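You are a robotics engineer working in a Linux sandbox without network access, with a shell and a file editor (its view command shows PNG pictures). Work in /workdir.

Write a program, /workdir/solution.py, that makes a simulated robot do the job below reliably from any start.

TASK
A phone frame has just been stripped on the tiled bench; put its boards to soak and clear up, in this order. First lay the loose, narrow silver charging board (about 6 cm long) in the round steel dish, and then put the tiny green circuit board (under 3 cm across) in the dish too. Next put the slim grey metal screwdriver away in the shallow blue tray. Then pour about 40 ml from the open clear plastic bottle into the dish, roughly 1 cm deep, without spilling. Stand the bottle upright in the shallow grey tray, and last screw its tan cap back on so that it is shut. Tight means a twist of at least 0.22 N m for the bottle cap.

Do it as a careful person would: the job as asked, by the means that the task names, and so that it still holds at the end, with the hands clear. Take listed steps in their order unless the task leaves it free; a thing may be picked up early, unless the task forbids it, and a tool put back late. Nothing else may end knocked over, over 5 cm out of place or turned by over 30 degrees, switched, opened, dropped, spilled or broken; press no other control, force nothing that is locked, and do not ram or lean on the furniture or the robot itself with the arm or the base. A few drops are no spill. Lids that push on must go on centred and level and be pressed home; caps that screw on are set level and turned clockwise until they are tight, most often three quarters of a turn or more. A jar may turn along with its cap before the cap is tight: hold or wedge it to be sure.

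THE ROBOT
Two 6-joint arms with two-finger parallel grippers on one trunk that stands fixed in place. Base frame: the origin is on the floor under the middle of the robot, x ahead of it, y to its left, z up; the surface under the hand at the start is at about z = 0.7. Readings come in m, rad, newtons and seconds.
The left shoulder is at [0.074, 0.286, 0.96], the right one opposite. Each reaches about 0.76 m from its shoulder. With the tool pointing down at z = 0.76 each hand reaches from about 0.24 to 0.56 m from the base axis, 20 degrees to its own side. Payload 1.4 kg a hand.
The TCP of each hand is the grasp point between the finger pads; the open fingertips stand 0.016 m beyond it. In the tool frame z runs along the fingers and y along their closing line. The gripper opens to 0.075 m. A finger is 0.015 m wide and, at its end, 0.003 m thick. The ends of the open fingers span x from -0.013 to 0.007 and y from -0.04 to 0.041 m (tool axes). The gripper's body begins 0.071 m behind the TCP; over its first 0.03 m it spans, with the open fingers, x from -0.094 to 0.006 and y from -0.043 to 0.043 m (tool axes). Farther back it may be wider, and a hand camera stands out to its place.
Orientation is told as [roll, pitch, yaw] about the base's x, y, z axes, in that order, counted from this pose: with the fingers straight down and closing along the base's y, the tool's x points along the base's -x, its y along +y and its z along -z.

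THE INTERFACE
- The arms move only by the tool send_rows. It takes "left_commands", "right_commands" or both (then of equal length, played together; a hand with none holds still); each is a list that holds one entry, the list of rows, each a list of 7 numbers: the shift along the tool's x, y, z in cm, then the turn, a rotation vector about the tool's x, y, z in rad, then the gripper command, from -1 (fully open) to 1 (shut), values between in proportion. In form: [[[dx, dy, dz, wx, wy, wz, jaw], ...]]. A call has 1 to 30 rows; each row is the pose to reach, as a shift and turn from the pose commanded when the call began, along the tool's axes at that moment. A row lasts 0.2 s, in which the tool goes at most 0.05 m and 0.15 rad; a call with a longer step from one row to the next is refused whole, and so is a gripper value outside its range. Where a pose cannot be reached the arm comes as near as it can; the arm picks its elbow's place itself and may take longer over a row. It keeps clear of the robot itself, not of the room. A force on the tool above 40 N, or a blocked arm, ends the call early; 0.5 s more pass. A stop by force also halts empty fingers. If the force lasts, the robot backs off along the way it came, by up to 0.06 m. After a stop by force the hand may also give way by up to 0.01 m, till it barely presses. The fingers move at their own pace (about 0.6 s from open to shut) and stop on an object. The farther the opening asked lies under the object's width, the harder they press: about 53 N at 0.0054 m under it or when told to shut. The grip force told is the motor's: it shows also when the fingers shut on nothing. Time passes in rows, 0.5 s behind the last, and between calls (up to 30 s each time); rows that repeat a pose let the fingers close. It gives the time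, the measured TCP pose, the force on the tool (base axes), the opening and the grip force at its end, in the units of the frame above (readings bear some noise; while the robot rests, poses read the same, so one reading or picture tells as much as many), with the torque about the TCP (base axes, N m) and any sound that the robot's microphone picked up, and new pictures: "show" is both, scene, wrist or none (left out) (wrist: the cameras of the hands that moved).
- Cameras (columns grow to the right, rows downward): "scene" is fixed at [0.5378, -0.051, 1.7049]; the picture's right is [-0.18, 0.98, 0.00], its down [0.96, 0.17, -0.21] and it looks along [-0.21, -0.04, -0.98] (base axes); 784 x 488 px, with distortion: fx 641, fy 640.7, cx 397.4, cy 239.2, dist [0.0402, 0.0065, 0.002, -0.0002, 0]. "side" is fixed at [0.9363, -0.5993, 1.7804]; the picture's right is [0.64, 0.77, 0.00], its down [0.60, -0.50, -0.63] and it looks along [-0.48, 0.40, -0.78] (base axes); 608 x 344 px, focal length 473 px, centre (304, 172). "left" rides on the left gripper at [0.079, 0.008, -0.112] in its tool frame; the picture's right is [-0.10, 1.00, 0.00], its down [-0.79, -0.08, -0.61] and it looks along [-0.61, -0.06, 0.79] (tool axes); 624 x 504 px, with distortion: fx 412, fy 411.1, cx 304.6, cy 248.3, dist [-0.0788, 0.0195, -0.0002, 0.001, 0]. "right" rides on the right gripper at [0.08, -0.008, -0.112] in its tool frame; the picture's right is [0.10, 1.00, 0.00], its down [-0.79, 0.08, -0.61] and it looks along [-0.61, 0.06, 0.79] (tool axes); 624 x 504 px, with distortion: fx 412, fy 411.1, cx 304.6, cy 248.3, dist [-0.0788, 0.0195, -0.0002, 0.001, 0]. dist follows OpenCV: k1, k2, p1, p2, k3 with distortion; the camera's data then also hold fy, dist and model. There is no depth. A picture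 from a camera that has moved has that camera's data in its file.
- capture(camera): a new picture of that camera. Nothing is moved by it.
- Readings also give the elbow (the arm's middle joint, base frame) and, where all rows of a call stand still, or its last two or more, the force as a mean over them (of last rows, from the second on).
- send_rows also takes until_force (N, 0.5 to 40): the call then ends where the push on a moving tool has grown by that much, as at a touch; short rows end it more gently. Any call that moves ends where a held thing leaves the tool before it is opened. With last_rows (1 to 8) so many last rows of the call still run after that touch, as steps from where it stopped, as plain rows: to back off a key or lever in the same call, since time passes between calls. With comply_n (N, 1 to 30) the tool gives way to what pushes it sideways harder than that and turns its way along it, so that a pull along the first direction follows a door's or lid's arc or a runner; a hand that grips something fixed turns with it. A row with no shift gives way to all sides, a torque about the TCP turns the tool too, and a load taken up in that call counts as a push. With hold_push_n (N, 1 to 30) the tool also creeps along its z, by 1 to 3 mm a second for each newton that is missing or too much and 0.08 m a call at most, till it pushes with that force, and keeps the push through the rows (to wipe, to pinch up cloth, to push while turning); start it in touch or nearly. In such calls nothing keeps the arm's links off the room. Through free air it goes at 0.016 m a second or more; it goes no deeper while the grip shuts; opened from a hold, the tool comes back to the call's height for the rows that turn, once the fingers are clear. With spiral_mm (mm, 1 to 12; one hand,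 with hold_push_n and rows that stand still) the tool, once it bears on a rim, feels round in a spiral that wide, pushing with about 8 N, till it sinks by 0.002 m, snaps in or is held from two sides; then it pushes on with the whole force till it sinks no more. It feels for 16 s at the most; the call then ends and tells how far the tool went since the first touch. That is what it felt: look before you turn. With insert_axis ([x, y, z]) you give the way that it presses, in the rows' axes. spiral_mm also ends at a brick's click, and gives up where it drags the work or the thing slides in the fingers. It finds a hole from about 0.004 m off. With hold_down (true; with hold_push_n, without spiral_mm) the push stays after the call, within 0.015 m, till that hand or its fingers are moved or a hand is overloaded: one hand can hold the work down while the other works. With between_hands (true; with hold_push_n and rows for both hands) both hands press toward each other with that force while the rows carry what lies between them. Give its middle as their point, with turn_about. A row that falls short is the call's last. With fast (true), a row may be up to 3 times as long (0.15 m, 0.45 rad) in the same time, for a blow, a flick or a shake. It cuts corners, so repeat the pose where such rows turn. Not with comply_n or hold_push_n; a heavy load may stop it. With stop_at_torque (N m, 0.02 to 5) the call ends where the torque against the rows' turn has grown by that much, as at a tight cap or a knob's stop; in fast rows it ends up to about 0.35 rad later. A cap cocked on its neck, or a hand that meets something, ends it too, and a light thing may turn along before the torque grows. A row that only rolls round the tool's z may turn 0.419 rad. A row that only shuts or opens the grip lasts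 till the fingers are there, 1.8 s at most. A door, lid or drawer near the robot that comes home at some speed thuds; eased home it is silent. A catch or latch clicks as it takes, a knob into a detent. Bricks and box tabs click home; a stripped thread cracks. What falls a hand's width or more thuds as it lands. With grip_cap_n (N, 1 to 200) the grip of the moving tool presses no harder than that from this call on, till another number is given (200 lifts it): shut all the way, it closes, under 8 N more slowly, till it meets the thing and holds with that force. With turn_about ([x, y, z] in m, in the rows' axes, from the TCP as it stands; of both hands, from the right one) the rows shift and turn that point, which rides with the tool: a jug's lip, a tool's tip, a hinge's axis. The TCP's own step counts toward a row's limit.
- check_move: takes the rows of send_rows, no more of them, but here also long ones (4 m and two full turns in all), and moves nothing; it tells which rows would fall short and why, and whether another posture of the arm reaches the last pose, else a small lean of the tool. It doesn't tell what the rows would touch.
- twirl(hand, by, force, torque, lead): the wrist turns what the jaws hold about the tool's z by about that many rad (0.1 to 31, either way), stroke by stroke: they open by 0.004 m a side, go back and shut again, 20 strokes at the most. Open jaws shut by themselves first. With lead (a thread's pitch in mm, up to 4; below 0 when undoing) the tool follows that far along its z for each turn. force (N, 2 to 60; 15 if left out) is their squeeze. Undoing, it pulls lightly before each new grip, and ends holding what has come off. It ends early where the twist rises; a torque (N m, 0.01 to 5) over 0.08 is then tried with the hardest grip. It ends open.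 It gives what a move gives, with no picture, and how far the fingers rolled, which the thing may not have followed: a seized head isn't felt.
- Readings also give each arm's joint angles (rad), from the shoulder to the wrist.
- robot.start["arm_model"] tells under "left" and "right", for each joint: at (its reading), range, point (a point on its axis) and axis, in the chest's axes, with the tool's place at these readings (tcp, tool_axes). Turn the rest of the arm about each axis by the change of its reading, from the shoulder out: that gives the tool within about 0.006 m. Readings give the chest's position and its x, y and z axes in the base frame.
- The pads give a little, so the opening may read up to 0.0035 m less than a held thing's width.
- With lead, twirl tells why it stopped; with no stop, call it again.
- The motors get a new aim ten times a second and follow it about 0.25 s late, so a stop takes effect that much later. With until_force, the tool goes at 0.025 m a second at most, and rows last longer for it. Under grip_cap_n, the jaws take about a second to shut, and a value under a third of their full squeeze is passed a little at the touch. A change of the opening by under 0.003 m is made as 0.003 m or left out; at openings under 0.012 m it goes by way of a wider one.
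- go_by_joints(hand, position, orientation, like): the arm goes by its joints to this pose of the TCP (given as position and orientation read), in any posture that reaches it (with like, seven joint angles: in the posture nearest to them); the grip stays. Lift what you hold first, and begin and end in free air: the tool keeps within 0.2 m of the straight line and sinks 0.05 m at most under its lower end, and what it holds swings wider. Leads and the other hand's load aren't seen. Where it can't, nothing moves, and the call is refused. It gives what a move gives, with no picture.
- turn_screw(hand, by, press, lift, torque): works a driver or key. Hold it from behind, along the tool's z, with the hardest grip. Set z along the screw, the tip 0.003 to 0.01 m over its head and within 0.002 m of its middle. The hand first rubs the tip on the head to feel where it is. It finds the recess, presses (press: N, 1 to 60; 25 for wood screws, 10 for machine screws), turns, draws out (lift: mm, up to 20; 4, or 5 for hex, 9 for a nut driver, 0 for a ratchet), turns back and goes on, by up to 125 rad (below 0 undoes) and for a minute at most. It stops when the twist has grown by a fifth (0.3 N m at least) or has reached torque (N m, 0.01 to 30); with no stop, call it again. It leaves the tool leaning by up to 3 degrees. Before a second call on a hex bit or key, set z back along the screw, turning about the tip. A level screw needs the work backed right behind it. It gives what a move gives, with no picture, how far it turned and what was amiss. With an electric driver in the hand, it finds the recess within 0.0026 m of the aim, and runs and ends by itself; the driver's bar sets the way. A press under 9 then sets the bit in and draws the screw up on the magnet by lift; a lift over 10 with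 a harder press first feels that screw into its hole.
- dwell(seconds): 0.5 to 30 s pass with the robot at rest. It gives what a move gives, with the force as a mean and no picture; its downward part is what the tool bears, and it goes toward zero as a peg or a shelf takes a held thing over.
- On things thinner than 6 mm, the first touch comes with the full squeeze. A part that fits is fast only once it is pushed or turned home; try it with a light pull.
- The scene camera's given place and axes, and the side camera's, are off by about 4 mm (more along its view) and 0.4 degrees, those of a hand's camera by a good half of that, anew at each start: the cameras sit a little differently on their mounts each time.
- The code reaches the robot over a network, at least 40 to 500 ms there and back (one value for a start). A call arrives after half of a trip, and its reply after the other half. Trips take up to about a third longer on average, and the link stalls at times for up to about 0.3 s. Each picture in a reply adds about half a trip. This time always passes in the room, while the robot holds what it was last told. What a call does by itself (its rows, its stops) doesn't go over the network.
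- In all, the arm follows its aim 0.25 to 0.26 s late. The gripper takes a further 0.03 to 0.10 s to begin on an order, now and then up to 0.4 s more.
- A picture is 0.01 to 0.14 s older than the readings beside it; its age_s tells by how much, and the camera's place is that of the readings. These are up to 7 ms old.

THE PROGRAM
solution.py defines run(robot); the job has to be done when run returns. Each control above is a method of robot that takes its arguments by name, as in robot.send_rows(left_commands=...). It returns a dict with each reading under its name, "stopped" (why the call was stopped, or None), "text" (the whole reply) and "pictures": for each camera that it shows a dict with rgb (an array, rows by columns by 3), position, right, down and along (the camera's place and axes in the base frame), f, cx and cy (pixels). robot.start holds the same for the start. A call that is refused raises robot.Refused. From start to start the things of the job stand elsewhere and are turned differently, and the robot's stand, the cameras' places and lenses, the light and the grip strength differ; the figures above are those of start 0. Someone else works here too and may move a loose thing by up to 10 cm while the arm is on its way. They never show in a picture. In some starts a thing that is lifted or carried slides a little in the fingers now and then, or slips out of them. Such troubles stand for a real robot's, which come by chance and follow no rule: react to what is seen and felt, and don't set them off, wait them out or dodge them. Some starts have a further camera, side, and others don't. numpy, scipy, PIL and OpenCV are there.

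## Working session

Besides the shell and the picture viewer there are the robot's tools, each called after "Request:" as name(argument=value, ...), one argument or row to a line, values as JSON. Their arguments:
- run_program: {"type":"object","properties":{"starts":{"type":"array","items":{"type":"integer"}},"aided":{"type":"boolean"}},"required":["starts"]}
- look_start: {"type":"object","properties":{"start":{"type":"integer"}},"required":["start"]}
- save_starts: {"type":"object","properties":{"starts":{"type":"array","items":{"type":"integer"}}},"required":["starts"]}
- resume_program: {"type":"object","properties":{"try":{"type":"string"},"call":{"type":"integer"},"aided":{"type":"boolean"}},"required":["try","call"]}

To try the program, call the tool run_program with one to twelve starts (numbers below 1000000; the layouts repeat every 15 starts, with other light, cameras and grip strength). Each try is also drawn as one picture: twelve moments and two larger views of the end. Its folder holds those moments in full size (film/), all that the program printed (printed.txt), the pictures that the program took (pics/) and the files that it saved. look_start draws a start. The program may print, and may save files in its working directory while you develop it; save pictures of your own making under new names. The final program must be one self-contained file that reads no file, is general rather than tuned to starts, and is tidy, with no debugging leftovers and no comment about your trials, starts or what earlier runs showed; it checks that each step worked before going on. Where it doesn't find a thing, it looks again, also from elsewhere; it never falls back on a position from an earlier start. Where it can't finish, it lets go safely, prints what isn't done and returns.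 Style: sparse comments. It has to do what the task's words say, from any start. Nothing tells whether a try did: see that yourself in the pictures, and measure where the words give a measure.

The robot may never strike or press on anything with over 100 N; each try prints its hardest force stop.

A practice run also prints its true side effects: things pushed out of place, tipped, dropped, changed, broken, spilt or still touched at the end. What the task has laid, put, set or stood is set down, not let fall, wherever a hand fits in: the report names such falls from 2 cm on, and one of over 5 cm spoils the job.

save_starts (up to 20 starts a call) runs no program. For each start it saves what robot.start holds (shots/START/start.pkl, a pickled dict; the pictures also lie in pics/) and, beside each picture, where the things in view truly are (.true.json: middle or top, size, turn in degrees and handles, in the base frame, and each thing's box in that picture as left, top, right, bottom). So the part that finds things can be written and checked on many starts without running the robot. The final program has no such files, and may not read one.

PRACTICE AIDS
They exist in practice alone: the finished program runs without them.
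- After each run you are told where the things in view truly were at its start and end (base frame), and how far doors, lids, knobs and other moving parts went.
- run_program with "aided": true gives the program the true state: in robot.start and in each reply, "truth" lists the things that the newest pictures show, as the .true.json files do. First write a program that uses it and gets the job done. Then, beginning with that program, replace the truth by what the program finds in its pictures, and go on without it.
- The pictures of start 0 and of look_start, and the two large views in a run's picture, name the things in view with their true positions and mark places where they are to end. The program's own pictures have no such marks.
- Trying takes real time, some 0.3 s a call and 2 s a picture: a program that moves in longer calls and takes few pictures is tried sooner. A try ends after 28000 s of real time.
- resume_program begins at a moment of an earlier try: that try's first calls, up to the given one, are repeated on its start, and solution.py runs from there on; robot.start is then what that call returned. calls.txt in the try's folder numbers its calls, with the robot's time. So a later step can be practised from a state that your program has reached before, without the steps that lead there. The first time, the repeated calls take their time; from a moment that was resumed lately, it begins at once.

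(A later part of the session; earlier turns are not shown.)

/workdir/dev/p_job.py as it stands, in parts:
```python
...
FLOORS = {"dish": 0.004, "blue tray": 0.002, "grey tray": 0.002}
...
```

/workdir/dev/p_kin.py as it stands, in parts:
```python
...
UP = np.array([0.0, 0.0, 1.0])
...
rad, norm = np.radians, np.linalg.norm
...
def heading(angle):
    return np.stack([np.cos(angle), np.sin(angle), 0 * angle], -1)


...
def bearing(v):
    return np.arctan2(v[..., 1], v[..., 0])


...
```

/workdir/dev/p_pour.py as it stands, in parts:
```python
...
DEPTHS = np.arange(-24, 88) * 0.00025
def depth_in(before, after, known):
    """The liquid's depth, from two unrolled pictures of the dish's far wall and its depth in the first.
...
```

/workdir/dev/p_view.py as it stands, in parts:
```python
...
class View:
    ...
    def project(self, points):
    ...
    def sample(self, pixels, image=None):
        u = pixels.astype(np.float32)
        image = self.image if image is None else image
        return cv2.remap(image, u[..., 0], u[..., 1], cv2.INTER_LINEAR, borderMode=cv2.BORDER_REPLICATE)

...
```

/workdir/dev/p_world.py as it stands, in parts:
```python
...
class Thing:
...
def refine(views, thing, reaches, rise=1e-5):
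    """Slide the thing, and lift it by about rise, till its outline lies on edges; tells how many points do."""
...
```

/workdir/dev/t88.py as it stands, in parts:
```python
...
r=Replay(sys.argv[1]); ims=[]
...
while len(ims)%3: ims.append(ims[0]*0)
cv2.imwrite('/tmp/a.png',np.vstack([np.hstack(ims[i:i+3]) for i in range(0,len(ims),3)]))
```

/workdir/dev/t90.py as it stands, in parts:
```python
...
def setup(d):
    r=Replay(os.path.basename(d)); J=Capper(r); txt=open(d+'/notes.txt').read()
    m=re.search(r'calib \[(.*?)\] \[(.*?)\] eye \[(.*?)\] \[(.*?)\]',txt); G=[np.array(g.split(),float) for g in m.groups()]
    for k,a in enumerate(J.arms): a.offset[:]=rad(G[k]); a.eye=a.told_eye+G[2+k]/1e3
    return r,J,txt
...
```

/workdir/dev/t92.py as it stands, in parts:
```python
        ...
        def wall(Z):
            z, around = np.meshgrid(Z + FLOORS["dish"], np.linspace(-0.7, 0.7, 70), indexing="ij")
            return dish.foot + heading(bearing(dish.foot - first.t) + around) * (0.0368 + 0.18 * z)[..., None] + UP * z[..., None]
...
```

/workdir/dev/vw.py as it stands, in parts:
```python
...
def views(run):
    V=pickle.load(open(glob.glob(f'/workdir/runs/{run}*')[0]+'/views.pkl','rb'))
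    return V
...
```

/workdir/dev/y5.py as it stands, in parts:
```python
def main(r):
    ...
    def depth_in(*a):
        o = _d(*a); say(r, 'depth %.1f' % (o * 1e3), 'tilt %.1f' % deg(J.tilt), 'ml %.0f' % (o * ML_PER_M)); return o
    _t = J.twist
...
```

```bash
cd /workdir/dev; for d in ../runs/06[0-3]_start*; do echo $d; grep -E "SLID|depth" $d/notes.txt | cut -c1-110 | tr '\n' ';' | cut -c1-900; echo; done 2>/dev/null | head -80
```

```text
../runs/060_start1006
[131 337s] depth 0.0 tilt 90.0 ml 0;[137 352s] depth 0.0 tilt 92.0 ml 0;[143 368s] depth 0.0 tilt 94.0 ml 0;[149 384s] depth 0.0 tilt 96.0 ml 0;[155 400s] depth 0.0 tilt 98.0 ml 0;[161 416s] depth 0.0 tilt 100.3 ml 0;[167 431s] depth 0.0 tilt 103.0 ml 0;[173 447s] depth 2.5 tilt 106.8 ml 12;[175 449s] depth 2.5 tilt 106.8 ml 12;[181 465s] depth 8.8 tilt 112.7 ml 40;[183 467s] depth 8.8 tilt 112.7 ml 40;

../runs/060_start1007
[131 332s] depth 0.7 tilt 90.0 ml 3;[137 348s] depth 0.7 tilt 92.0 ml 3;[143 364s] depth 0.7 tilt 94.0 ml 3;[149 380s] depth 0.0 tilt 96.0 ml 0;[155 396s] depth 0.0 tilt 98.0 ml 0;[161 412s] depth 2.7 tilt 100.3 ml 12;[163 414s] depth 2.7 tilt 100.3 ml 12;[169 430s] depth 6.8 tilt 103.0 ml 31;[171 432s] depth 6.9 tilt 103.0 ml 32;[177 448s] depth 7.7 tilt 104.3 ml 35;[179 450s] depth 7.9 tilt 104.3 ml 36;[185 466s] depth 8.4 tilt 105.0 ml 39;

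../runs/060_start1009
[126 326s] depth 0.0 tilt 90.0 ml 0;[132 341s] depth 0.0 tilt 92.0 ml 0;[138 357s] depth 0.0 tilt 94.0 ml 0;[144 373s] depth 0.0 tilt 96.0 ml 0;[150 389s] depth 0.0 tilt 98.0 ml 0;[156 405s] depth 0.0 tilt 100.3 ml 0;[162 420s] depth 0.0 tilt 103.0 ml 0;[168 436s] depth 4.4 tilt 106.8 ml 20;[170 439s] depth 4.5 tilt 106.8 ml 21;[176 454s] depth 7.7 tilt 111.5 ml 35;[178 457s] depth 7.5 tilt 111.5 ml 34;[184 472s] depth 8.6 tilt 113.5 ml 39;[186 475s] depth 8.6 tilt 113.5 ml 39;

../runs/060_start241
[127 316s] depth 0.0 tilt 90.0 ml 0;[133 332s] depth 0.0 tilt 92.0 ml 0;[139 347s] depth 0.0 tilt 94.0 ml 0;[145 363s] depth 0.0 tilt 96.0 ml 0;[151 378s] depth 3.4 tilt 98.0 ml 16;[153 381s] depth 3.2 tilt 98.0 ml 15;[159 396s] depth 6.2 tilt 100.3 ml 29;[161 398s] depth 6.4 tilt 100.3 ml 29;[167 414s] depth 6.8 tilt 101.5 ml 31;[173 429s] depth 7.3 tilt 102.7 ml 34;[179 445s] depth 7.7 tilt 103.6 ml 35;[185 460s] depth 7.8 tilt 104.5 ml 36;[191 476s] depth 8.0 tilt 105.2 ml 37;[197 491s] depth 8.2 tilt 105.8 ml 38;[203 507s] depth 8.6 tilt 106.3 ml 39;

../runs/060_start259
[134 353s] depth 0.0 tilt 90.0 ml 0;[140 368s] depth 0.0 tilt 92.0 ml 0;[146 384s] depth 0.0 tilt 94.0 ml 0;[152 400s] depth 0.0 tilt 96.0 ml 0;[158 415s] depth 0.0 tilt 98.0 ml 0;[164 431s] depth 0.0 tilt 100.3 ml 0;[170 446s] depth 0.0 tilt 103.0 ml 0;[176 462s] depth 1.4 tilt 106.8 ml 7;[178 464s] depth 1.2 tilt 106.8 ml 6;[184 480s] depth 6.7 tilt 112.7 ml 31;[186 482s] depth 6.9 tilt 112.7 ml 32;[192 498s] depth 8.4 tilt 115.9 ml 39;[194 500s] depth 8.6 tilt 115.9 ml 39;

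../runs/061_start1006
[125 336s] depth 0.0 tilt 90.0 ml 0;[131 352s] depth 0.0 tilt 92.0 ml 0;[132 352s] SLID [-5. -0. 70.] 60.0;[138 369s] depth 0.0 tilt 92.0 ml 0;[144 385s] depth 0.0 tilt 94.0 ml 0;[150 401s] depth 0.0 tilt 96.0 ml 0;[156 417s] depth 0.0 tilt 98.0 ml 0;[162 433s] depth 0.0 tilt 100.3 ml 0;[168 449s] depth 0.0 tilt 103.0 ml 0;[174 465s] depth 6.0 tilt 106.8 ml 28;[176 468s] depth 5.8 tilt 106.8 ml 27;[182 484s] depth 8.4 tilt 110.0 ml 39;[184 486s] depth 8.4 tilt 110.0 ml 39;[190 503s] SLID [-1. -0. 71.] 56.0;

../runs/061_start1007
[132 363s] SLID [-7. -0. 73.] 59.0;[146 397s] depth 0.0 tilt 90.0 ml 0;[152 413s] depth 0.0 tilt 92.0 ml 0;[158 429s] depth 0.0 tilt 94.0 ml 0;[164 445s] depth 0.0 tilt 96.0 ml 0;[170 461s] depth 0.0 tilt 98.0 ml 0;[176 477s] depth 0.0 tilt 100.3 ml 0;[182 494s] depth 0.0 tilt 103.0 ml 0;[188 510s] depth 6.4 tilt 106.8 ml 29;[190 512s] depth 6.7 tilt 106.8 ml 31;[196 528s] depth 8.5 tilt 109.1 ml 39;[198 530s] depth 8.5 tilt 109.1 ml 39;

../runs/061_start1009
[114 301s] SLID [-3.  0. 71.] 61.0;[128 334s] depth 0.0 tilt 90.0 ml 0;[134 350s] depth 0.0 tilt 92.0 ml 0;[140 366s] depth 0.0 tilt 94.0 ml 0;[141 366s] SLID [-3.  0. 71.] 56.0;[147 383s] depth 0.0 tilt 94.0 ml 0;[153 399s] depth 0.0 tilt 96.0 ml 0;[159 415s] depth 0.0 tilt 98.0 ml 0;[165 432s] depth 0.0 tilt 100.3 ml 0;[171 448s] depth 2.9 tilt 103.0 ml 13;[173 450s] depth 3.1 tilt 103.0 ml 14;[179 466s] depth 6.8 tilt 106.8 ml 31;[181 468s] depth 6.8 tilt 106.8 ml 31;[187 484s] depth 7.9 tilt 109.0 ml 36;[189 487s] depth 7.7 tilt 109.0 ml 35;[195 503s] depth 8.6 tilt 110.4 ml 39;[197 505s] depth 8.8 tilt 110.4 ml 40;[202 517s] SLID [-3.  0. 61.] 55.0;

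../runs/061_start241
[236 614s] depth 0.7 tilt 90.0 ml 3;[242 630s] depth 0.0 tilt 92.0 ml 0;[248 646s] depth 0.0 tilt 94.0 ml 0;[249 646s] SLID [ 3. -0. 67.] 56.0;[255 662s] depth 0.0 tilt 94.0 ml 0;[261 678s] depth 0.0 tilt 96.0 ml 0;[262 678s] SLID [-0. -0. 69.] 58.0;[268 695s] depth 0.0 tilt 96.0 ml 0;[274 711s] depth 0.0 tilt 98.0 ml 0;[280 726s] depth 0.0 tilt 100.3 ml 0;[281 726s] SLID [ 6. -0. 67.] 56.0;[287 743s] depth 1.4 tilt 100.6 ml 7;[289 746s] depth 1.4 tilt 100.6 ml 7;[295 761s] depth 1.6 tilt 103.5 ml 7;[301 777s] depth 6.0 tilt 107.5 ml 28;[303 779s] depth 6.0 tilt 107.5 ml 28;[309 795s] depth 8.0 tilt 110.8 ml 37;[311 797s] depth 8.2 tilt 110.8 ml 38;[317 813s] depth 8.0 tilt 111.5 ml 37;[323 829s] depth 8.4 tilt 112.7 ml 39;

../runs/061_start259
[115 312s] SLID [-4. -0. 72.] 61.0;[128 338s] depth 0.0 tilt 90.0 ml 0;[134 354s] depth 0.0 tilt 92.0 ml 0;[135 354s] SLID [-4. -0. 72.] 57.0;[141 371s] depth 0.0 tilt 92.0 ml 0;[147 387s] depth 0.0 tilt 94.0 ml 0;[153 402s] depth 0.0 tilt 96.0 ml 0;[159 418s] depth 0.0 tilt 98.0 ml 0;[160 418s] SLID [-6. -0. 68.] 53.0;[166 435s] depth 0.0 tilt 98.0 ml 0;[172 451s] depth 0.0 tilt 100.3 ml 0;[178 467s] depth 0.0 tilt 103.0 ml 0;[184 483s] depth 4.2 tilt 106.8 ml 19;[186 485s] depth 4.7 tilt 106.8 ml 22;[187 485s] SLID [-3. -0. 60.] 53.0;[193 502s] depth 7.3 tilt 108.4 ml 33;[195 504s] depth 7.1 tilt 108.4 ml 33;[201 520s] depth 7.8 tilt 110.5 ml 36;[203 522s] depth 7.8 tilt 110.5 ml 36;[209 538s] depth 8.6 tilt 111.8 ml 39;[211 541s] depth 8.7 tilt 111.8 ml 40;[223 586s] SLID [-4. -0. 56.] 56.0;

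../runs/061_start267
[126 342s] SLID [-5.  0. 72.] 59.0;[140 378s] depth 0.0 tilt 90.0 ml 0;[146 393s] depth 0.0 tilt 92.0 ml 0;[152 409s] depth 0.0 tilt 94.0 ml 0;[158 425s] depth 0.0 tilt 96.0 ml 0;[164 440s] depth 0.0 tilt 98.0 ml 0;[170 456s] depth 0.0 tilt 100.3 ml 0;[176 471s] depth 0.0 tilt 103.0 ml 0;[182 487s] depth 0.0 tilt 106.8 ml 0;[183 487s] SLID [-5.  0. 73.] 53.0;[189 504s] depth 8.6 tilt 109.5 ml 39;[191 506s] depth 8.6 tilt 109.5 ml 39;

../runs/062_start1011
[111 297s] SLID [-4. -0. 71.] 60.0;[125 328s] depth 0.0 tilt 90.0 ml 0;[131 344s] depth 0.0 tilt 92.0 ml 0;[137 359s] depth 0.0 tilt 94.0 ml 0;[143 375s] depth 0.0 tilt 96.0 ml 0;[149 391s] depth 0.0 tilt 98.0 ml 0;[155 406s] depth 0.0 tilt 100.3 ml 0;[161 422s] depth 1.3 tilt 103.0 ml 6;[163 424s] depth 1.4 tilt 103.0 ml 7;[169 440s] depth 6.2 tilt 106.8 ml 29;[171 442s] depth 6.4 tilt 106.8 ml 29;[172 442s] SLID [-2. -0. 69.] 57.0;[178 459s] depth 6.0 tilt 104.2 ml 28;[184 474s] depth 7.3 tilt 106.4 ml 34;[186 476s] depth 7.3 tilt 106.4 ml 34;[192 492s] depth 7.9 tilt 107.9 ml 36;[198 508s] depth 8.4 tilt 109.0 ml 39;

../runs/062_start1012
[117 325s] SLID [-2.  0. 72.] 60.0;[123 343s] depth 0.0 tilt 89.0 ml 0;[129 359s] depth 0.0 tilt 91.0 ml 0;[135 376s] depth 0.0 tilt 93.0 ml 0;[141 393s] depth 0.0 tilt 95.0 ml 0;[142 393s] SLID [ 3.  0. 71.] 58.0;[148 410s] depth 0.0 tilt 94.4 ml 0;[154 427s] depth 0.0 tilt 96.4 ml 0;[160 444s] depth 0.0 tilt 98.5 ml 0;[166 460s] depth 0.0 tilt 100.8 ml 0;[172 477s] depth 2.9 tilt 103.7 ml 13;[174 479s] depth 2.9 tilt 103.7 ml 13;[175 479s] SLID [ 5.  0. 70.] 56.0;[181 497s] depth 4.9 tilt 102.5 ml 23;[183 500s] depth 4.7 tilt 102.5 ml 22;[189 516s] depth 6.4 tilt 105.2 ml 29;[191 519s] depth 6.3 tilt 105.2 ml 29;[197 535s] depth 7.1 tilt 107.4 ml 33;[199 538s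] depth 7.1 tilt 107.4 ml 33;[205 554s] depth 8.2 tilt 109.4 ml 38;[207 558s] depth 8.2 tilt 109.4 ml 38;[213 576s] depth 8.2 tilt 110.1 ml 38;[219 595s] depth 8.6 tilt 110.8 ml 39;[224 610s] SLID [ 1.  0. 73.] 59.0;

../runs/062_start1013
[137 391s] SLID [-2.  0. 74.] 59.0;[151 427s] depth 0.0 tilt 90.0 ml 0;[157 444s] depth 0.0 tilt 92.0 ml 0;[163 460s] depth 0.0 tilt 94.0 ml 0;[169 477s] depth 0.0 tilt 96.0 ml 0;[175 494s] depth 0.0 tilt 98.0 ml 0;[181 511s] depth 0.0 tilt 100.3 ml 0;[187 527s] depth 2.5 tilt 103.0 ml 12;[189 530s] depth 2.5 tilt 103.0 ml 12;[195 547s] depth 6.5 tilt 106.8 ml 30;[197 550s] depth 6.5 tilt 106.8 ml 30;[203 566s] depth 9.1 tilt 109.2 ml 42;[205 569s] depth 9.3 tilt 109.2 ml 43;

../runs/062_start1014
[143 397s] SLID [-5. -0. 70.] 60.0;[149 414s] depth 0.0 tilt 89.0 ml 0;[155 431s] depth 0.0 tilt 91.0 ml 0;[161 447s] depth 0.0 tilt 93.0 ml 0;[167 464s] depth 0.0 tilt 95.0 ml 0;[173 480s] depth 0.0 tilt 97.0 ml 0;[179 496s] depth 0.0 tilt 99.1 ml 0;[185 513s] depth 0.0 tilt 101.6 ml 0;[191 529s] depth 4.7 tilt 104.8 ml 22;[193 532s] depth 4.3 tilt 104.8 ml 20;[199 548s] depth 8.0 tilt 108.7 ml 37;[201 550s] depth 8.0 tilt 108.7 ml 37;[207 567s] depth 8.6 tilt 109.6 ml 39;

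../runs/062_start1015
[129 358s] depth 0.0 tilt 90.0 ml 0;[130 358s] SLID [-1.  0. 76.] 59.0;[136 376s] depth 0.0 tilt 91.0 ml 0;[142 394s] depth 0.0 tilt 93.0 ml 0;[143 394s] SLID [ 4.  0. 75.] 58.0;[149 412s] depth 0.0 tilt 92.3 ml 0;[150 412s] SLID [ 6.  0. 74.] 55.0;[156 431s] depth 0.0 tilt 90.5 ml 0;[162 448s] depth 0.0 tilt 92.5 ml 0;[168 465s] depth 0.0 tilt 94.5 ml 0;[174 482s] depth 0.0 tilt 96.5 ml 0;[180 499s] depth 0.0 tilt 98.6 ml 0;[186 516s] depth 1.4 tilt 101.0 ml 6;[188 519s] depth 1.4 tilt 101.0 ml 6;[224 605s] SLID [ 0. -0. 74.] 61.0;[237 634s] depth 2.8 tilt 108.2 ml 13;[239 637s] depth 2.8 tilt 108.2 ml 13;[245 656s] depth 10.7 tilt 115.2 ml 49;[247 659s] depth 10.7 tilt 115.2 ml 49;

../runs/062_start1016
[133 385s] SLID [-5.  0. 74.] 59.0;[153 428s] depth 0.0 tilt 90.0 ml 0;[159 446s] depth 0.0 tilt 92.0 ml 0;[165 463s] depth 0.7 tilt 94.0 ml 3;[171 481s] depth 0.7 tilt 96.0 ml 3;[177 498s] depth 0.7 tilt 98.0 ml 3;[183 516s] depth 0.0 tilt 100.3 ml 0;[189 533s] depth 4.9 tilt 103.0 ml 22;[191 536s] depth 4.9 tilt 103.0 ml 22;[197 554s] depth 6.9 tilt 105.8 ml 32;[199 556s] depth 7.1 tilt 105.8 ml 33;[205 574s] depth 7.9 tilt 107.4 ml 36;[207 577s] depth 7.6 tilt 107.4 ml 35;[213 594s] depth 8.6 tilt 108.7 ml 40;[215 597s] depth 8.6 tilt 108.7 ml 40;

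../runs/062_start1017
[137 387s] SLID [-7. -0. 68.] 58.0;[150 420s] depth 0.7 tilt 90.0 ml 3;[156 436s] depth 0.0 tilt 92.0 ml 0;[162 453s] depth 0.0 tilt 94.0 ml 0;[168 470s] depth 0.0 tilt 96.0 ml 0;[174 486s] depth 0.0 tilt 98.0 ml 0;[180 503s] depth 0.0 tilt 100.3 ml 0;[186 520s] depth 1.4 tilt 103.0 ml 7;[188 522s] depth 1.3 tilt 103.0 ml 6;[194 539s] depth 5.3 tilt 106.8 ml 24;[196 541s] depth 5.4 tilt 106.8 ml 25;[202 558s] depth 7.8 tilt 110.5 ml 36;[204 561s] depth 7.8 tilt 110.5 ml 36;[210 577s] depth 8.2 tilt 111.8 ml 38;[216 594s] depth 8.4 tilt 112.6 ml 39;

../runs/062_start1018
[119 325s] SLID [-6.  0. 71.] 55.0;[134 368s] depth 0.0 tilt 90.0 ml 0;[140 385s] depth 0.7 tilt 92.0 ml 3;[146 402s] depth 1.4 tilt 94.0 ml 6;[147 402s] SLID [-7.  0. 71.] 51.0;[153 420s] depth 1.4 tilt 90.6 ml 6;[159 437s] depth 2.0 tilt 92.6 ml 9;[165 454s] depth 0.0 tilt 94.6 ml 0;[167 456s] depth 0.7 tilt 94.6 ml 3;[173 473s] depth 0.7 tilt 96.6 ml 3;[179 490s] depth 0.7 tilt 98.7 ml 3;[185 507s] depth 1.4 tilt 101.1 ml 6;[191 524s] depth 4.9 tilt 104.1 ml 22;[193 527s] depth 5.1 tilt 104.1 ml 23;[194 527s] SLID [-6.  0. 61.] 50.0;[200 545s] depth 5.6 tilt 104.0 ml 26;[206 562s] depth 7.9 tilt 106.6 ml 36;[208 564s] depth 7.6 tilt 106.6 ml 35;[214 581s] depth 8.6 tilt 107.7 ml 40;[216 584s] depth 8.6 tilt 107.7 ml 40;

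../runs/062_start1019
[122 342s] depth 0.0 tilt 90.0 ml 0;[128 360s] depth 0.0 tilt 92.0 ml 0;[134 376s] depth 0.7 tilt 94.0 ml 3;[140 393s] depth 0.0 tilt 96.0 ml 0;[146 410s] depth 0.0 tilt 98.0 ml 0;[152 427s] depth 0.0 tilt 100.3 ml 0;[158 444s] depth 3.6 tilt 103.0 ml 17;[160 447s] depth 3.8 tilt 103.0 ml 18;[166 464s] depth 7.3 tilt 106.6 ml 33;[168 466s] depth 7.3 tilt 106.6 ml 33;[174 483s] depth 7.8 tilt 108.1 ml 36;[180 500s] depth 8.4 tilt 109.3 ml 39;

../runs/063_start1020
[141 366s] SLID [-4.  0. 70.] 59.0;[147 383s] depth 0.7 tilt 89.0 ml 3;[153 398s] depth 0.0 tilt 91.0 ml 0;[159 414s] depth 0.0 tilt 93.0 ml 0;[165 430s] depth 0.0 tilt 95.0 ml 0;[171 445s] depth 0.0 tilt 97.0 ml 0;[177 461s] depth 0.0 tilt 99.1 ml 0;[183 477s] depth 0.7 tilt 101.6 ml 3;[189 492s] depth 0.7 tilt 104.8 ml 3;[190 492s] SLID [-8.  0. 65.] 56.0;[196 509s] depth 0.0 tilt 102.8 ml 0;[202 525s] depth 6.2 tilt 106.4 ml 29;[204 527s] depth 6.0 tilt 106.4 ml 28;[210 542s] depth 8.6 tilt 109.2 ml 39;[212 544s] depth 8.6 tilt 109.2 ml 39;[225 588s] SLID [-5.  0. 58.] 53.0;

../runs/063_start1021
[125 374s] SLID [ 4. -0. 67.] 57.0;[133 386s] SLID [-3. -0. 70.] 60.0;[139 404s] depth 0.0 tilt 89.0 ml 0;[145 421s] depth 0.7 tilt 91.0 ml 3;[151 439s] depth 0.0 tilt 93.0 ml 0;[157 456s] depth 0.0 tilt 95.0 ml 0;[163 473s] depth 0.0 tilt 97.0 ml 0;[169 490s] depth 0.0 tilt 99.1 ml 0;[175 508s] depth 0.0 tilt 101.6 ml 0;[181 525s] depth 4.9 tilt 104.8 ml 23;[183 528s] depth 4.9 tilt 104.8 ml 23;[189 545s] depth 9.0 tilt 108.2 ml 41;[191 548s] depth 9.0 tilt 108.2 ml 41;[197 567s] SLID [-0. -0. 68.] 58.0;

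../runs/063_start1022
[112 307s] SLID [-4. -0. 80.] 56.0;[126 340s] depth 0.7 tilt 90.0 ml 3;[132 356s] depth 0.0 tilt 92.0 ml 0;[138 372s] depth 0.0 tilt 94.0 ml 0;[144 388s] depth 0.0 tilt 96.0 ml 0;[150 404s] depth 0.0 tilt 98.0 ml 0;[156 420s] depth 0.0 tilt 100.3 ml 0;[162 436s] depth 3.1 tilt 103.0 ml 14;[164 438s] depth 2.0 tilt 103.0 ml 9;[166 441s] depth 2.9 tilt 103.0 ml 13;[168 443s] depth 3.1 tilt 103.0 ml 14;[174 459s] depth 6.1 tilt 106.8 ml 28;[176 461s] depth 6.2 tilt 106.8 ml 29;[182 477s] depth 8.4 tilt 109.6 ml 39;[184 480s] depth 8.2 tilt 109.6 ml 38;[190 496s] depth 8.4 tilt 110.3 ml 39;

../runs/063_start1023
[116 320s] SLID [-4. -0. 71.] 59.0;[130 354s] depth 0.0 tilt 90.0 ml 0;[136 370s] depth 0.0 tilt 92.0 ml 0;[142 387s] depth 0.0 tilt 94.0 ml 0;[148 403s] depth 0.0 tilt 96.0 ml 0;[154 419s] depth 0.0 tilt 98.0 ml 0;[160 436s] depth 0.0 tilt 100.3 ml 0;[166 452s] depth 2.5 tilt 103.0 ml 12;[168 454s] depth 2.3 tilt 103.0 ml 11;[174 471s] depth 7.1 tilt 106.8 ml 33;[176 473s] depth 7.3 tilt 106.8 ml 33;[182 490s] depth 8.8 tilt 108.4 ml 40;[184 492s] depth 8.8 tilt 108.4 ml 40;

../runs/063_start1024
[116 323s] SLID [-3. -0. 74.] 60.0;[129 350s] depth 0.0 tilt 90.0 ml 0;[135 366s] depth 0.0 tilt 92.0 ml 0;[141 383s] depth 0.0 tilt 94.0 ml 0;[147 400s] depth 0.0 tilt 96.0 ml 0;[153 417s] depth 0.0 tilt 98.0 ml 0;[159 433s] depth 0.0 tilt 100.3 ml 0;[165 450s] depth 0.0 tilt 103.0 ml 0;[171 467s] depth 0.7 tilt 106.8 ml 3;[172 467s] SLID [-6. -0. 71.] 52.0;[178 484s] depth 0.7 tilt 100.3 ml 3;[184 501s] depth 2.2 tilt 103.1 ml 10;[186 504s] depth 2.2 tilt 103.1 ml 10;[192 520s] depth 2.9 tilt 106.9 ml 13;[198 537s] depth 10.6 tilt 112.9 ml 49;[200 540s] depth 10.8 tilt 112.9 ml 50;

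../runs/063_start1025
[119 328s] SLID [-3. -0. 70.] 60.0;[133 361s] depth 0.7 tilt 90.0 ml 3;[139 377s] depth 0.0 tilt 92.0 ml 0;[145 392s] depth 0.0 tilt 94.0 ml 0;[151 408s] depth 0.0 tilt 96.0 ml 0;[157 424s] depth 0.0 tilt 98.0 ml 0;[163 439s] depth 0.0 tilt 100.3 ml 0;[169 455s] depth 4.2 tilt 103.0 ml 19;[171 457s] depth 4.9 tilt 103.0 ml 23;[173 459s] depth 4.0 tilt 103.0 ml 18;[175 461s] depth 4.2 tilt 103.0 ml 19;[176 461s] SLID [-5. -0. 70.] 56.0;[182 478s] depth 4.5 tilt 99.9 ml 21;[188 494s] depth 4.2 tilt 102.1 ml 19;[194 509s] depth 5.8 tilt 105.0 ml 27;[196 511s] depth 5.6 tilt 105.0 ml 26;[202 527s] depth 8.5 tilt 107.8 ml 39;[204 529s] depth 7.8 tilt 107.8 ml 36;[210 545s] depth 9.1 tilt 108.9 ml 42;[212 547s] depth 9.3 tilt 108.9 ml 43;[218 563s] SLID [-2. -0. 69.] 53.0;

../runs/063_start1031
[143 387s] SLID [-11.   0.  73.] 65.0;[156 416s] depth 0.0 tilt 90.0 ml 0;[162 432s] depth 0.0 tilt 92.0 ml 0;[168 448s] depth 0.0 tilt 94.0 ml 0;[174 464s] depth 0.0 tilt 96.0 ml 0;[180 480s] depth 0.0 tilt 98.0 ml 0;[186 496s] depth 2.5 tilt 100.3 ml 12;[188 498s] depth 3.1 tilt 100.3 ml 14;[194 514s] depth 7.3 tilt 103.0 ml 34;[196 517s] depth 7.1 tilt 103.0 ml 33;[197 517s] SLID [-7.  0. 71.] 63.0;[203 534s] depth 7.9 tilt 101.5 ml 36;[205 536s] depth 7.7 tilt 101.5 ml 35;[211 552s] depth 8.0 tilt 102.1 ml 37;[217 568s] depth 8.2 tilt 102.6 ml 38;[223 584s] depth 8.6 tilt 102.9 ml 39;
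```

```bash
cd /workdir/dev; cat t92.py; ls ../runs | tail -30; cat ../runs/063_start1024/notes.txt | head -80
```

```text
from t90 import *
def lag(a,b):
    a,b=(np.gradient(x[...,0],axis=0) for x in (a,b)); c=[(a[12:-12]*np.roll(b,-k,0)[12:-12]).sum() for k in range(-10,11)]; return (np.argmax(c)-10)*.25
for d in sorted(sum([glob.glob('/workdir/runs/%s*'%a) for a in sys.argv[1:]],[])):
    if not os.path.exists(d+'/views.pkl'): continue
    r,J,txt=setup(d); L=re.findall(r'\[(\d+) \d+s\] depth ([\d.]+)',txt); cm=[int(x) for x in re.findall(r'\[(\d+) \d+s\] check_move',txt)]; print(d[-13:],end=' '); f0=None
    for n,dep in [(int(a),float(b)) for a,b in L if float(b)>0][-7:]:
        c=max(x for x in cm if x<n); f=min(k for k in r.V if k>c)
        if f!=f0:
            f0=f; first=r.view(J,f); dish=Thing('dish',r.V[f]['things']['dish'][0]); k=refine([first],dish,(6,4,2.5),.003); print('[%d]'%k,end=' ')
        view,seen=r.view(J,n),copy.copy(dish)
        view.t, view.R = first.t + view.given[0] - first.given[0], view.given[1] @ first.given[1].T @ first.R
        k=refine([view],seen,(6,4,2.5))
        def wall(Z):
            z, around = np.meshgrid(Z + FLOORS["dish"], np.linspace(-0.7, 0.7, 70), indexing="ij")
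            return dish.foot + heading(bearing(dish.foot - first.t) + around) * (0.0368 + 0.18 * z)[..., None] + UP * z[..., None]
        W,U=wall(DEPTHS),wall(np.arange(80,145)*.00025); s=seen.foot-dish.foot; S=lambda v,w:v.sample(v.project(w))
        print('%.1f:%.1f/%.1f(%+.2f/%+.2f)'%(dep,depth_in(S(first,W),S(view,W),0)*1e3,depth_in(S(first,W),S(view,W+s),0)*1e3,lag(S(first,U),S(view,U)),lag(S(first,U),S(view,U+s))),end=' ')
    print()
059_start1008
059_start1009
059_start1010
060_start1006
060_start1007
060_start1009
060_start241
060_start259
061_start1006
061_start1007
061_start1009
061_start241
061_start259
061_start267
062_start1011
062_start1012
062_start1013
062_start1014
062_start1015
062_start1016
062_start1017
062_start1018
062_start1019
063_start1020
063_start1021
063_start1022
063_start1023
063_start1024
063_start1025
063_start1031
[39 118s] calib [-0.5  0.2 -0.5 -2.2 -2.1 -5. ] [-0.5 -0.7  0.2 -2.5  1.5 -2.5] eye [ 0.2 -2.2 -0.1] [-1.6 -0.3 -0.4] noise [1.  1.2 2.4] 16 [0.444 0.09 ] 1.0
[43 138s] look left charger [0.347 0.144] 30.0
[49 150s] picked charger w 0.0149 lean -1.0
[51 153s] look left dish [0.444 0.09 ] -1.0
[59 167s] survey ['charger MISSING']
[59 167s] lies charger True mm2 999 seen False {}
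[62 194s] look left chip [0.319 0.196] 99.0
[68 206s] picked chip w 0.022 lean -0.0
[70 210s] look left dish [0.446 0.088] 2.0
[78 224s] survey ['chip MISSING']
[78 224s] lies chip True mm2 1463 seen False {}
[81 247s] look left screwdriver [0.378 0.282] 148.0
[86 259s] picked screwdriver w 0.0074 lean -0.0
[88 263s] look left blue tray [0.516 0.29 ] 89.0
[96 277s] lies screwdriver True mm2 1991 seen True {}
[100 295s] bottle [ 0.578 -0.188] 0.0 dz -0.3
[103 299s] bottle [ 0.578 -0.189] 0.0 dz -0.8
[116 323s] SLID [-3. -0. 74.] 60.0
[121 331s] check_move None ['every row is in reach']
[129 350s] depth 0.0 tilt 90.0 ml 0
[135 366s] depth 0.0 tilt 92.0 ml 0
[141 383s] depth 0.0 tilt 94.0 ml 0
[147 400s] depth 0.0 tilt 96.0 ml 0
[153 417s] depth 0.0 tilt 98.0 ml 0
[159 433s] depth 0.0 tilt 100.3 ml 0
[165 450s] depth 0.0 tilt 103.0 ml 0
[171 467s] depth 0.7 tilt 106.8 ml 3
[172 467s] SLID [-6. -0. 71.] 52.0
[178 484s] depth 0.7 tilt 100.3 ml 3
[184 501s] depth 2.2 tilt 103.1 ml 10
[186 504s] depth 2.2 tilt 103.1 ml 10
[192 520s] depth 2.9 tilt 106.9 ml 13
[198 537s] depth 10.6 tilt 112.9 ml 49
[200 540s] depth 10.8 tilt 112.9 ml 50
[201 542s] >>> Poured about 50 ml.
[214 567s] bottle [ 0.368 -0.136] -0.0 dz 0.5
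[214 567s] stood []
[218 582s] look right cap [0.335 0.091] 2.0
[224 593s] picked cap w 0.0313 lean -0.0
[227 602s] bottle [ 0.37  -0.133] -0.0 dz 1.5
[231 609s] bottle [ 0.37  -0.133] 0.0 dz 1.4
[240 636s] twist 100..-100 at -100 m 0.06 z -21.9
[246 650s] bottle [ 0.368 -0.137] -0.0 dz 2.4
[255 665s] across [ 0.368 -0.136] -0.0
[258 668s] across [ 0.366 -0.138] -0.0
[271 692s] twist -22..-105 at -103 m 0.45 z -12.6
[279 705s] send_rows stopped in row 4 (right hand): the torque grew by the amount asked; the commanded pose is now the measured one ['stopped in row 4 (right hand): the torque grew by the amount asked; the commanded pose is now the measured one']
[279 705s] twist -22..-105 at -26 m 0.06 z -12.4
[280 707s] send_rows stopped in row 4 (right hand): the torque grew by the amount asked; the commanded pose is now the measured one ['stopped in row 4 (right hand): the torque grew by the amount asked; the commanded pose is now the measured one']
[280 707s] twist -26..-105 at -27 m 0.02 z -12.4
[287 719s] bottle [ 0.358 -0.14 ] -1.0 dz 2.1
[289 728s] peak MB 321
```

```bash
cd /workdir/dev; cat t90.py; cat > t94.py <<'E'
from t90 import *
import cv2
d='/workdir/runs/'+sys.argv[1]; r,J,txt=setup(d); cm=[int(x) for x in re.findall(r'\[(\d+) \d+s\] check_move',txt)]
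out=[]
for n in map(int,sys.argv[2:]):
    c=max(x for x in cm if x<n); f=min(k for k in r.V if k>c)
    first=r.view(J,f); dish=Thing('dish',r.V[f]['things']['dish'][0]); refine([first],dish,(6,4,2.5),.003)
    view,seen=r.view(J,n),copy.copy(dish)
    view.t, view.R = first.t + view.given[0] - first.given[0], view.given[1] @ first.given[1].T @ first.R
    refine([view],seen,(8,6,4,2.5))
    z, around = np.meshgrid(DEPTHS + FLOORS["dish"], np.linspace(-0.7, 0.7, 70), indexing="ij")
    W=dish.foot + heading(bearing(dish.foot - first.t) + around) * (0.0368 + 0.18 * z)[..., None] + UP * z[..., None]
    a,b=first.sample(first.project(W)),view.sample(view.project(W+seen.foot-dish.foot))
    old, new = (np.gradient(np.exp(wall[..., 0]), axis=0)[12:] for wall in (a, b))
    lift = np.argmax([(old[:36] * new[k:k + 36]).sum() / norm(new[k:k + 36]) for k in range(24)])
    steps = np.correlate(np.median((b - a)[..., 1], 1), np.repeat([0.1, -0.1], 10), "same") * (DEPTHS < 0.018)
    print(n,'rough %.1f'%(lift*.25/.37),'depth %.1f'%(1e3*depth_in(a,b,0)),'steps',np.round(steps[24:88:4]*1e3).astype(int))
    g=lambda x,lo,hi:np.clip((x-lo)/(hi-lo)*255,0,255).astype(np.uint8)[::-1]
    out.append(np.vstack([g(b[...,0],a[...,0].min(),a[...,0].max()),g((b-a)[...,1],-.1,.15)]))
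cv2.imwrite('/tmp/a.png',cv2.resize(np.hstack(out),None,fx=3,fy=3,interpolation=cv2.INTER_NEAREST))
E
OMP_NUM_THREADS=1 timeout 300 python t94.py 063_start1024 171 178 184 192 200
```

```text
from rp import *
import re
def setup(d):
    r=Replay(os.path.basename(d)); J=Capper(r); txt=open(d+'/notes.txt').read()
    m=re.search(r'calib \[(.*?)\] \[(.*?)\] eye \[(.*?)\] \[(.*?)\]',txt); G=[np.array(g.split(),float) for g in m.groups()]
    for k,a in enumerate(J.arms): a.offset[:]=rad(G[k]); a.eye=a.told_eye+G[2+k]/1e3
    return r,J,txt
if __name__=='__main__':
  for d in sorted(glob.glob('/workdir/runs/%s*'%sys.argv[1])):
    if not os.path.exists(d+'/views.pkl'): continue
    r,J,txt=setup(d); ns=[int(x) for x in re.findall(r'\[(\d+) \d+s\] (?:depth|>>> Trying again: the dish is no l)',txt)]; cm=[int(x) for x in re.findall(r'\[(\d+) \d+s\] check_move',txt)]; print(d[-4:],end=' '); f0=None
    for n in ns:
        c=max(x for x in cm if x<n); f=min(k for k in r.V if k>c)
        if f!=f0:
            f0=f; first=r.view(J,f); dish=Thing('dish',r.V[f]['things']['dish'][0]); k=refine([first],dish,(6,4,2.5),.003); print('\n  first',f,k,end=': ')
        view,seen=r.view(J,n),copy.copy(dish)
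        view.t, view.R = first.t + view.given[0] - first.given[0], view.given[1] @ first.given[1].T @ first.R
        k=refine([view],seen,(6,4,2.5)); px=view.project(seen.foot+UP*.03)-view.project(dish.foot+UP*.03); cr=view.project(dish.foot+UP*.03)-first.project(dish.foot+UP*.03)
        print('%d %.1fmm (%.1f|%.1f)'%(k,norm(seen.foot-dish.foot)*1e3,norm(px),norm(cr)),end=', ')
    print()
171 rough 0.7 depth 0.7 steps [ 3  1 -1 -2 -2 -1 -3 -3 -1  1  1  2  3  2 -1 -4]
178 rough 0.7 depth 0.7 steps [ 4  6  8  7  2 -3 -6 -3  1  1  1  0  1  1  0 -1]
184 rough 2.0 depth 2.2 steps [17 49 73 66 36  9 -2 -1  1  2  1  1  2  2 -1 -4]
192 rough 12.8 depth 2.9 steps [13 32 41 38 33 25 15  6  1 -2  0  5  8  5  0 -3]
200 rough 11.5 depth 10.8 steps [-1 10 16 13  5 -3 -9 -7 10 35 53 52 36 17  4 -3]
```

View /tmp/a.png

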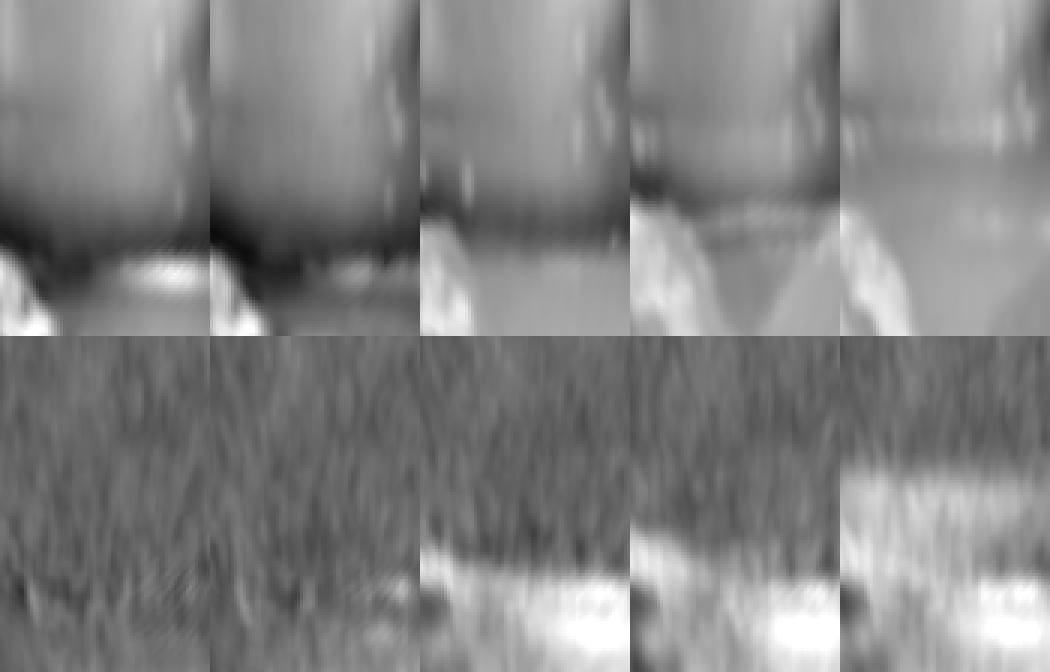

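```bash
cd /workdir/dev; cat > t95.py <<'E'
from t90 import *
import cv2
d='/workdir/runs/'+sys.argv[1]; r,J,txt=setup(d)
out=[]
for n in map(int,sys.argv[2:]):
    v=r.view(J,n); dish=Thing('dish',r.V[n]['things']['dish'][0]); c=v.project(dish.foot+UP*.015).astype(int)
    rgb=r.V[n]['rgb'] if 'rgb' in r.V[n] else None
    if rgb is None: print(r.V[n].keys()); rgb=v.rgb
    out.append(cv2.resize(rgb[max(c[1]-75,0):c[1]+75,max(c[0]-85,0):c[0]+85,::-1],(510,450),interpolation=cv2.INTER_CUBIC))
cv2.imwrite('/tmp/a.png',np.hstack(out))
E
cat t88.py; OMP_NUM_THREADS=1 timeout 300 python t95.py 063_start1024 184 192 200
```

```text
from rp import *
r=Replay(sys.argv[1]); ims=[]
for n in map(int,sys.argv[2:]):
    v=r.V[n]; im=cv2.imdecode(v['png'],1); im=cv2.resize(im,(500,404)); cv2.putText(im,str(n)+v['tag'],(5,20),0,.6,(0,255,255),2); ims.append(im)
while len(ims)%3: ims.append(ims[0]*0)
cv2.imwrite('/tmp/a.png',np.vstack([np.hstack(ims[i:i+3]) for i in range(0,len(ims),3)]))
dict_keys(['n', 'tag', 'label', 'time', 'png', 'pic', 'truth', 'hold', 'things', 't', 'R', 'free', 'tcp', 'axes', 'width'])
dict_keys(['n', 'tag', 'label', 'time', 'png', 'pic', 'truth', 'hold', 'things', 't', 'R', 'free', 'tcp', 'axes', 'width'])
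dict_keys(['n', 'tag', 'label', 'time', 'png', 'pic', 'truth', 'hold', 'things', 't', 'R', 'free', 'tcp', 'axes', 'width'])
```

View /tmp/a.png

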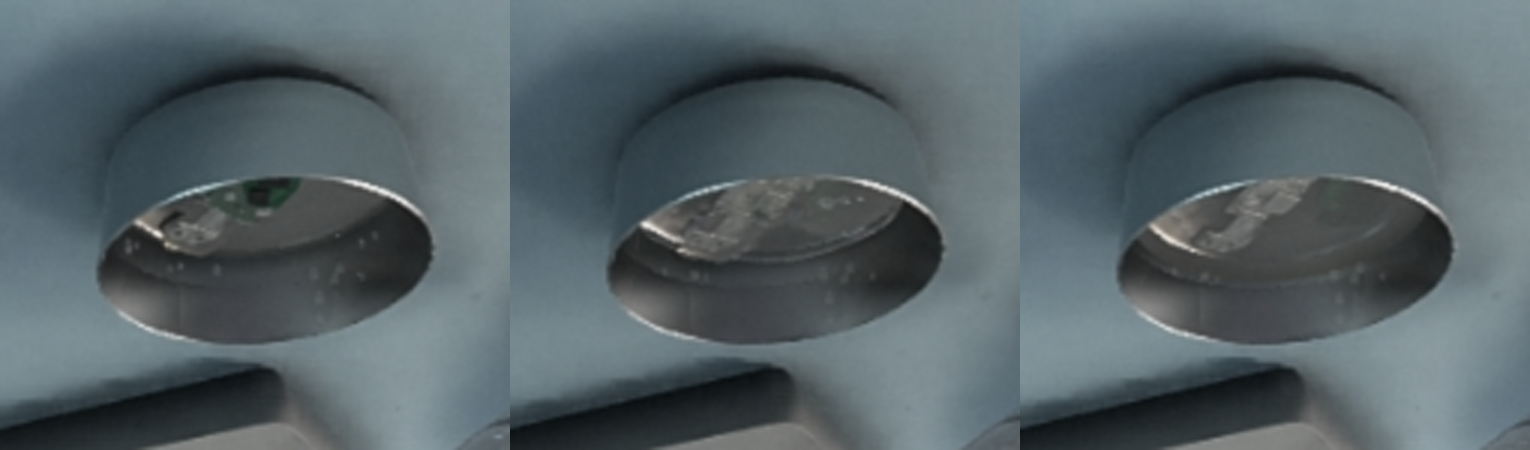

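```bash
cd /workdir/dev; cat > t96.py <<'E'
from t90 import *
import pickle
ALL={}
for d in sorted(sum([glob.glob('/workdir/runs/%s*'%a) for a in sys.argv[1:]],[])):
    if not os.path.exists(d+'/views.pkl'): continue
    try: r,J,txt=setup(d)
    except Exception as e: print(d,e); continue
    L=re.findall(r'\[(\d+) \d+s\] depth ([\d.]+)',txt); cm=[int(x) for x in re.findall(r'\[(\d+) \d+s\] check_move',txt)]; print(d[-13:],end=' '); f0=None
    for n,dep in [(int(a),float(b)) for a,b in L]:
        if n not in r.V: continue
        c=max(x for x in cm if x<n); f=min(k for k in r.V if k>c)
        if f!=f0:
            f0=f; first=r.view(J,f); dish=Thing('dish',r.V[f]['things']['dish'][0]); k=refine([first],dish,(6,4,2.5),.003)
        view,seen=r.view(J,n),copy.copy(dish)
        view.t, view.R = first.t + view.given[0] - first.given[0], view.given[1] @ first.given[1].T @ first.R
        refine([view],seen,(8,6,4,2.5))
        z, around = np.meshgrid(DEPTHS + FLOORS["dish"], np.linspace(-0.7, 0.7, 70), indexing="ij")
        W=dish.foot + heading(bearing(dish.foot - first.t) + around) * (0.0368 + 0.18 * z)[..., None] + UP * z[..., None]
        a,b=first.sample(first.project(W)),view.sample(view.project(W+seen.foot-dish.foot))
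        ALL[d[-13:],n]=(a,b)
        old, new = (np.gradient(np.exp(wall[..., 0]), axis=0)[12:] for wall in (a, b))
        lift = np.argmax([(old[:36] * new[k:k + 36]).sum() / norm(new[k:k + 36]) for k in range(24)])
        steps = np.correlate(np.median((b - a)[..., 1], 1), np.repeat([0.1, -0.1], 10), "same") * (DEPTHS < 0.018)
        top = DEPTHS[steps > 0.028].max(initial=0)
        close = DEPTHS[(steps * (DEPTHS > top - 0.0025)).argmax()] if top>=.002 else 0
        if dep>0.8: print('%.1f/%.1f'%(close*1e3,lift*.25/.37),end=' ')
    print()
pickle.dump(ALL,open('/tmp/walls.pkl','wb'))
E
OMP_NUM_THREADS=1 timeout 550 python t96.py 060 061 062 063
```

```text
060_start1006 3.8/2.7 3.8/2.7 9.0/10.1 9.0/10.1 
060_start1007 3.0/2.0 3.0/2.0 6.8/7.4 6.8/6.8 7.8/8.1 7.8/8.1 8.2/8.8 
060_start1009 5.5/5.4 5.5/5.4 8.8/9.5 8.5/9.5 9.5/10.1 9.2/10.1 
/060_start241 3.8/2.7 3.8/2.7 6.0/6.1 6.2/6.1 6.5/7.4 7.2/7.4 8.0/8.1 8.2/8.8 8.2/8.8 8.8/9.5 9.0/10.1 
/060_start259 0.0/0.0 0.0/0.0 1.5/9.5 2.0/11.5 3.0/12.8 3.0/12.8 
061_start1006 6.5/6.1 6.5/6.1 9.0/10.1 9.0/10.1 
061_start1007 7.0/6.8 7.2/6.8 9.2/8.8 9.2/8.8 
061_start1009 3.5/2.7 3.3/2.7 6.8/6.8 6.8/6.8 8.0/8.1 8.0/8.1 8.8/9.5 8.8/9.5 
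/061_start241 2.0/2.0 1.8/2.0 2.3/2.0 6.5/6.8 6.5/6.8 8.2/9.5 8.5/8.8 8.5/9.5 9.0/9.5 
/061_start259 4.5/12.2 5.0/12.2 8.5/14.9 8.8/14.9 9.5/15.5 9.2/15.5 9.8/15.5 10.0/15.5 
/061_start267 8.2/9.5 8.2/9.5 
062_start1011 2.3/2.0 2.3/2.0 6.5/7.4 7.0/7.4 6.5/7.4 7.5/9.5 7.5/9.5 8.2/9.5 9.0/10.1 
062_start1012 3.5/3.4 3.3/3.4 5.8/4.7 5.5/4.7 7.0/7.4 7.0/7.4 8.0/8.1 8.0/8.1 8.8/9.5 8.8/9.5 9.0/10.1 9.2/10.1 
062_start1013 3.5/3.4 3.3/3.4 7.8/7.4 7.5/7.4 9.2/10.1 9.5/10.1 
062_start1014 4.8/15.5 4.8/15.5 8.0/15.5 8.2/15.5 2.8/10.1 
062_start1015 4.2/3.4 4.2/3.4 0.0/1.4 0.0/1.4 11.2/4.7 11.2/4.7 
062_start1017 2.8/1.4 3.0/1.4 6.8/6.1 7.0/6.1 9.2/8.8 9.2/8.8 9.5/8.8 9.8/9.5 
062_start1018 0.0/0.0 0.0/0.0 0.0/0.0 0.0/0.0 3.8/8.1 3.5/8.1 4.5/9.5 7.0/15.5 7.0/15.5 7.8/15.5 7.8/15.5 
062_start1019 3.8/3.4 4.0/3.4 7.5/7.4 7.8/7.4 8.2/8.1 8.5/8.8 
063_start1020 6.5/6.1 6.2/6.1 8.0/8.8 8.2/8.8 
063_start1021 4.5/4.7 4.5/4.7 8.2/9.5 8.2/9.5 
063_start1022 3.5/1.4 0.0/1.4 3.5/1.4 3.0/1.4 6.0/6.1 6.0/6.1 7.8/8.1 7.8/8.8 8.0/8.8 
063_start1023 2.5/1.4 2.3/1.4 7.0/6.8 7.2/6.8 8.2/8.8 8.5/8.8 
063_start1024 2.3/2.0 2.3/2.0 2.3/12.8 10.2/11.5 10.5/11.5 
063_start1025 3.8/3.4 5.0/3.4 3.8/3.4 3.8/3.4 4.2/2.7 4.0/2.7 5.5/4.7 5.5/4.1 8.2/7.4 7.5/7.4 8.5/9.5 8.8/9.5 
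063_start1031 2.3/2.0 3.3/2.0 7.2/7.4 7.0/6.8 7.8/8.1 7.8/8.1 8.0/8.1 8.2/8.1 8.5/8.8 
```

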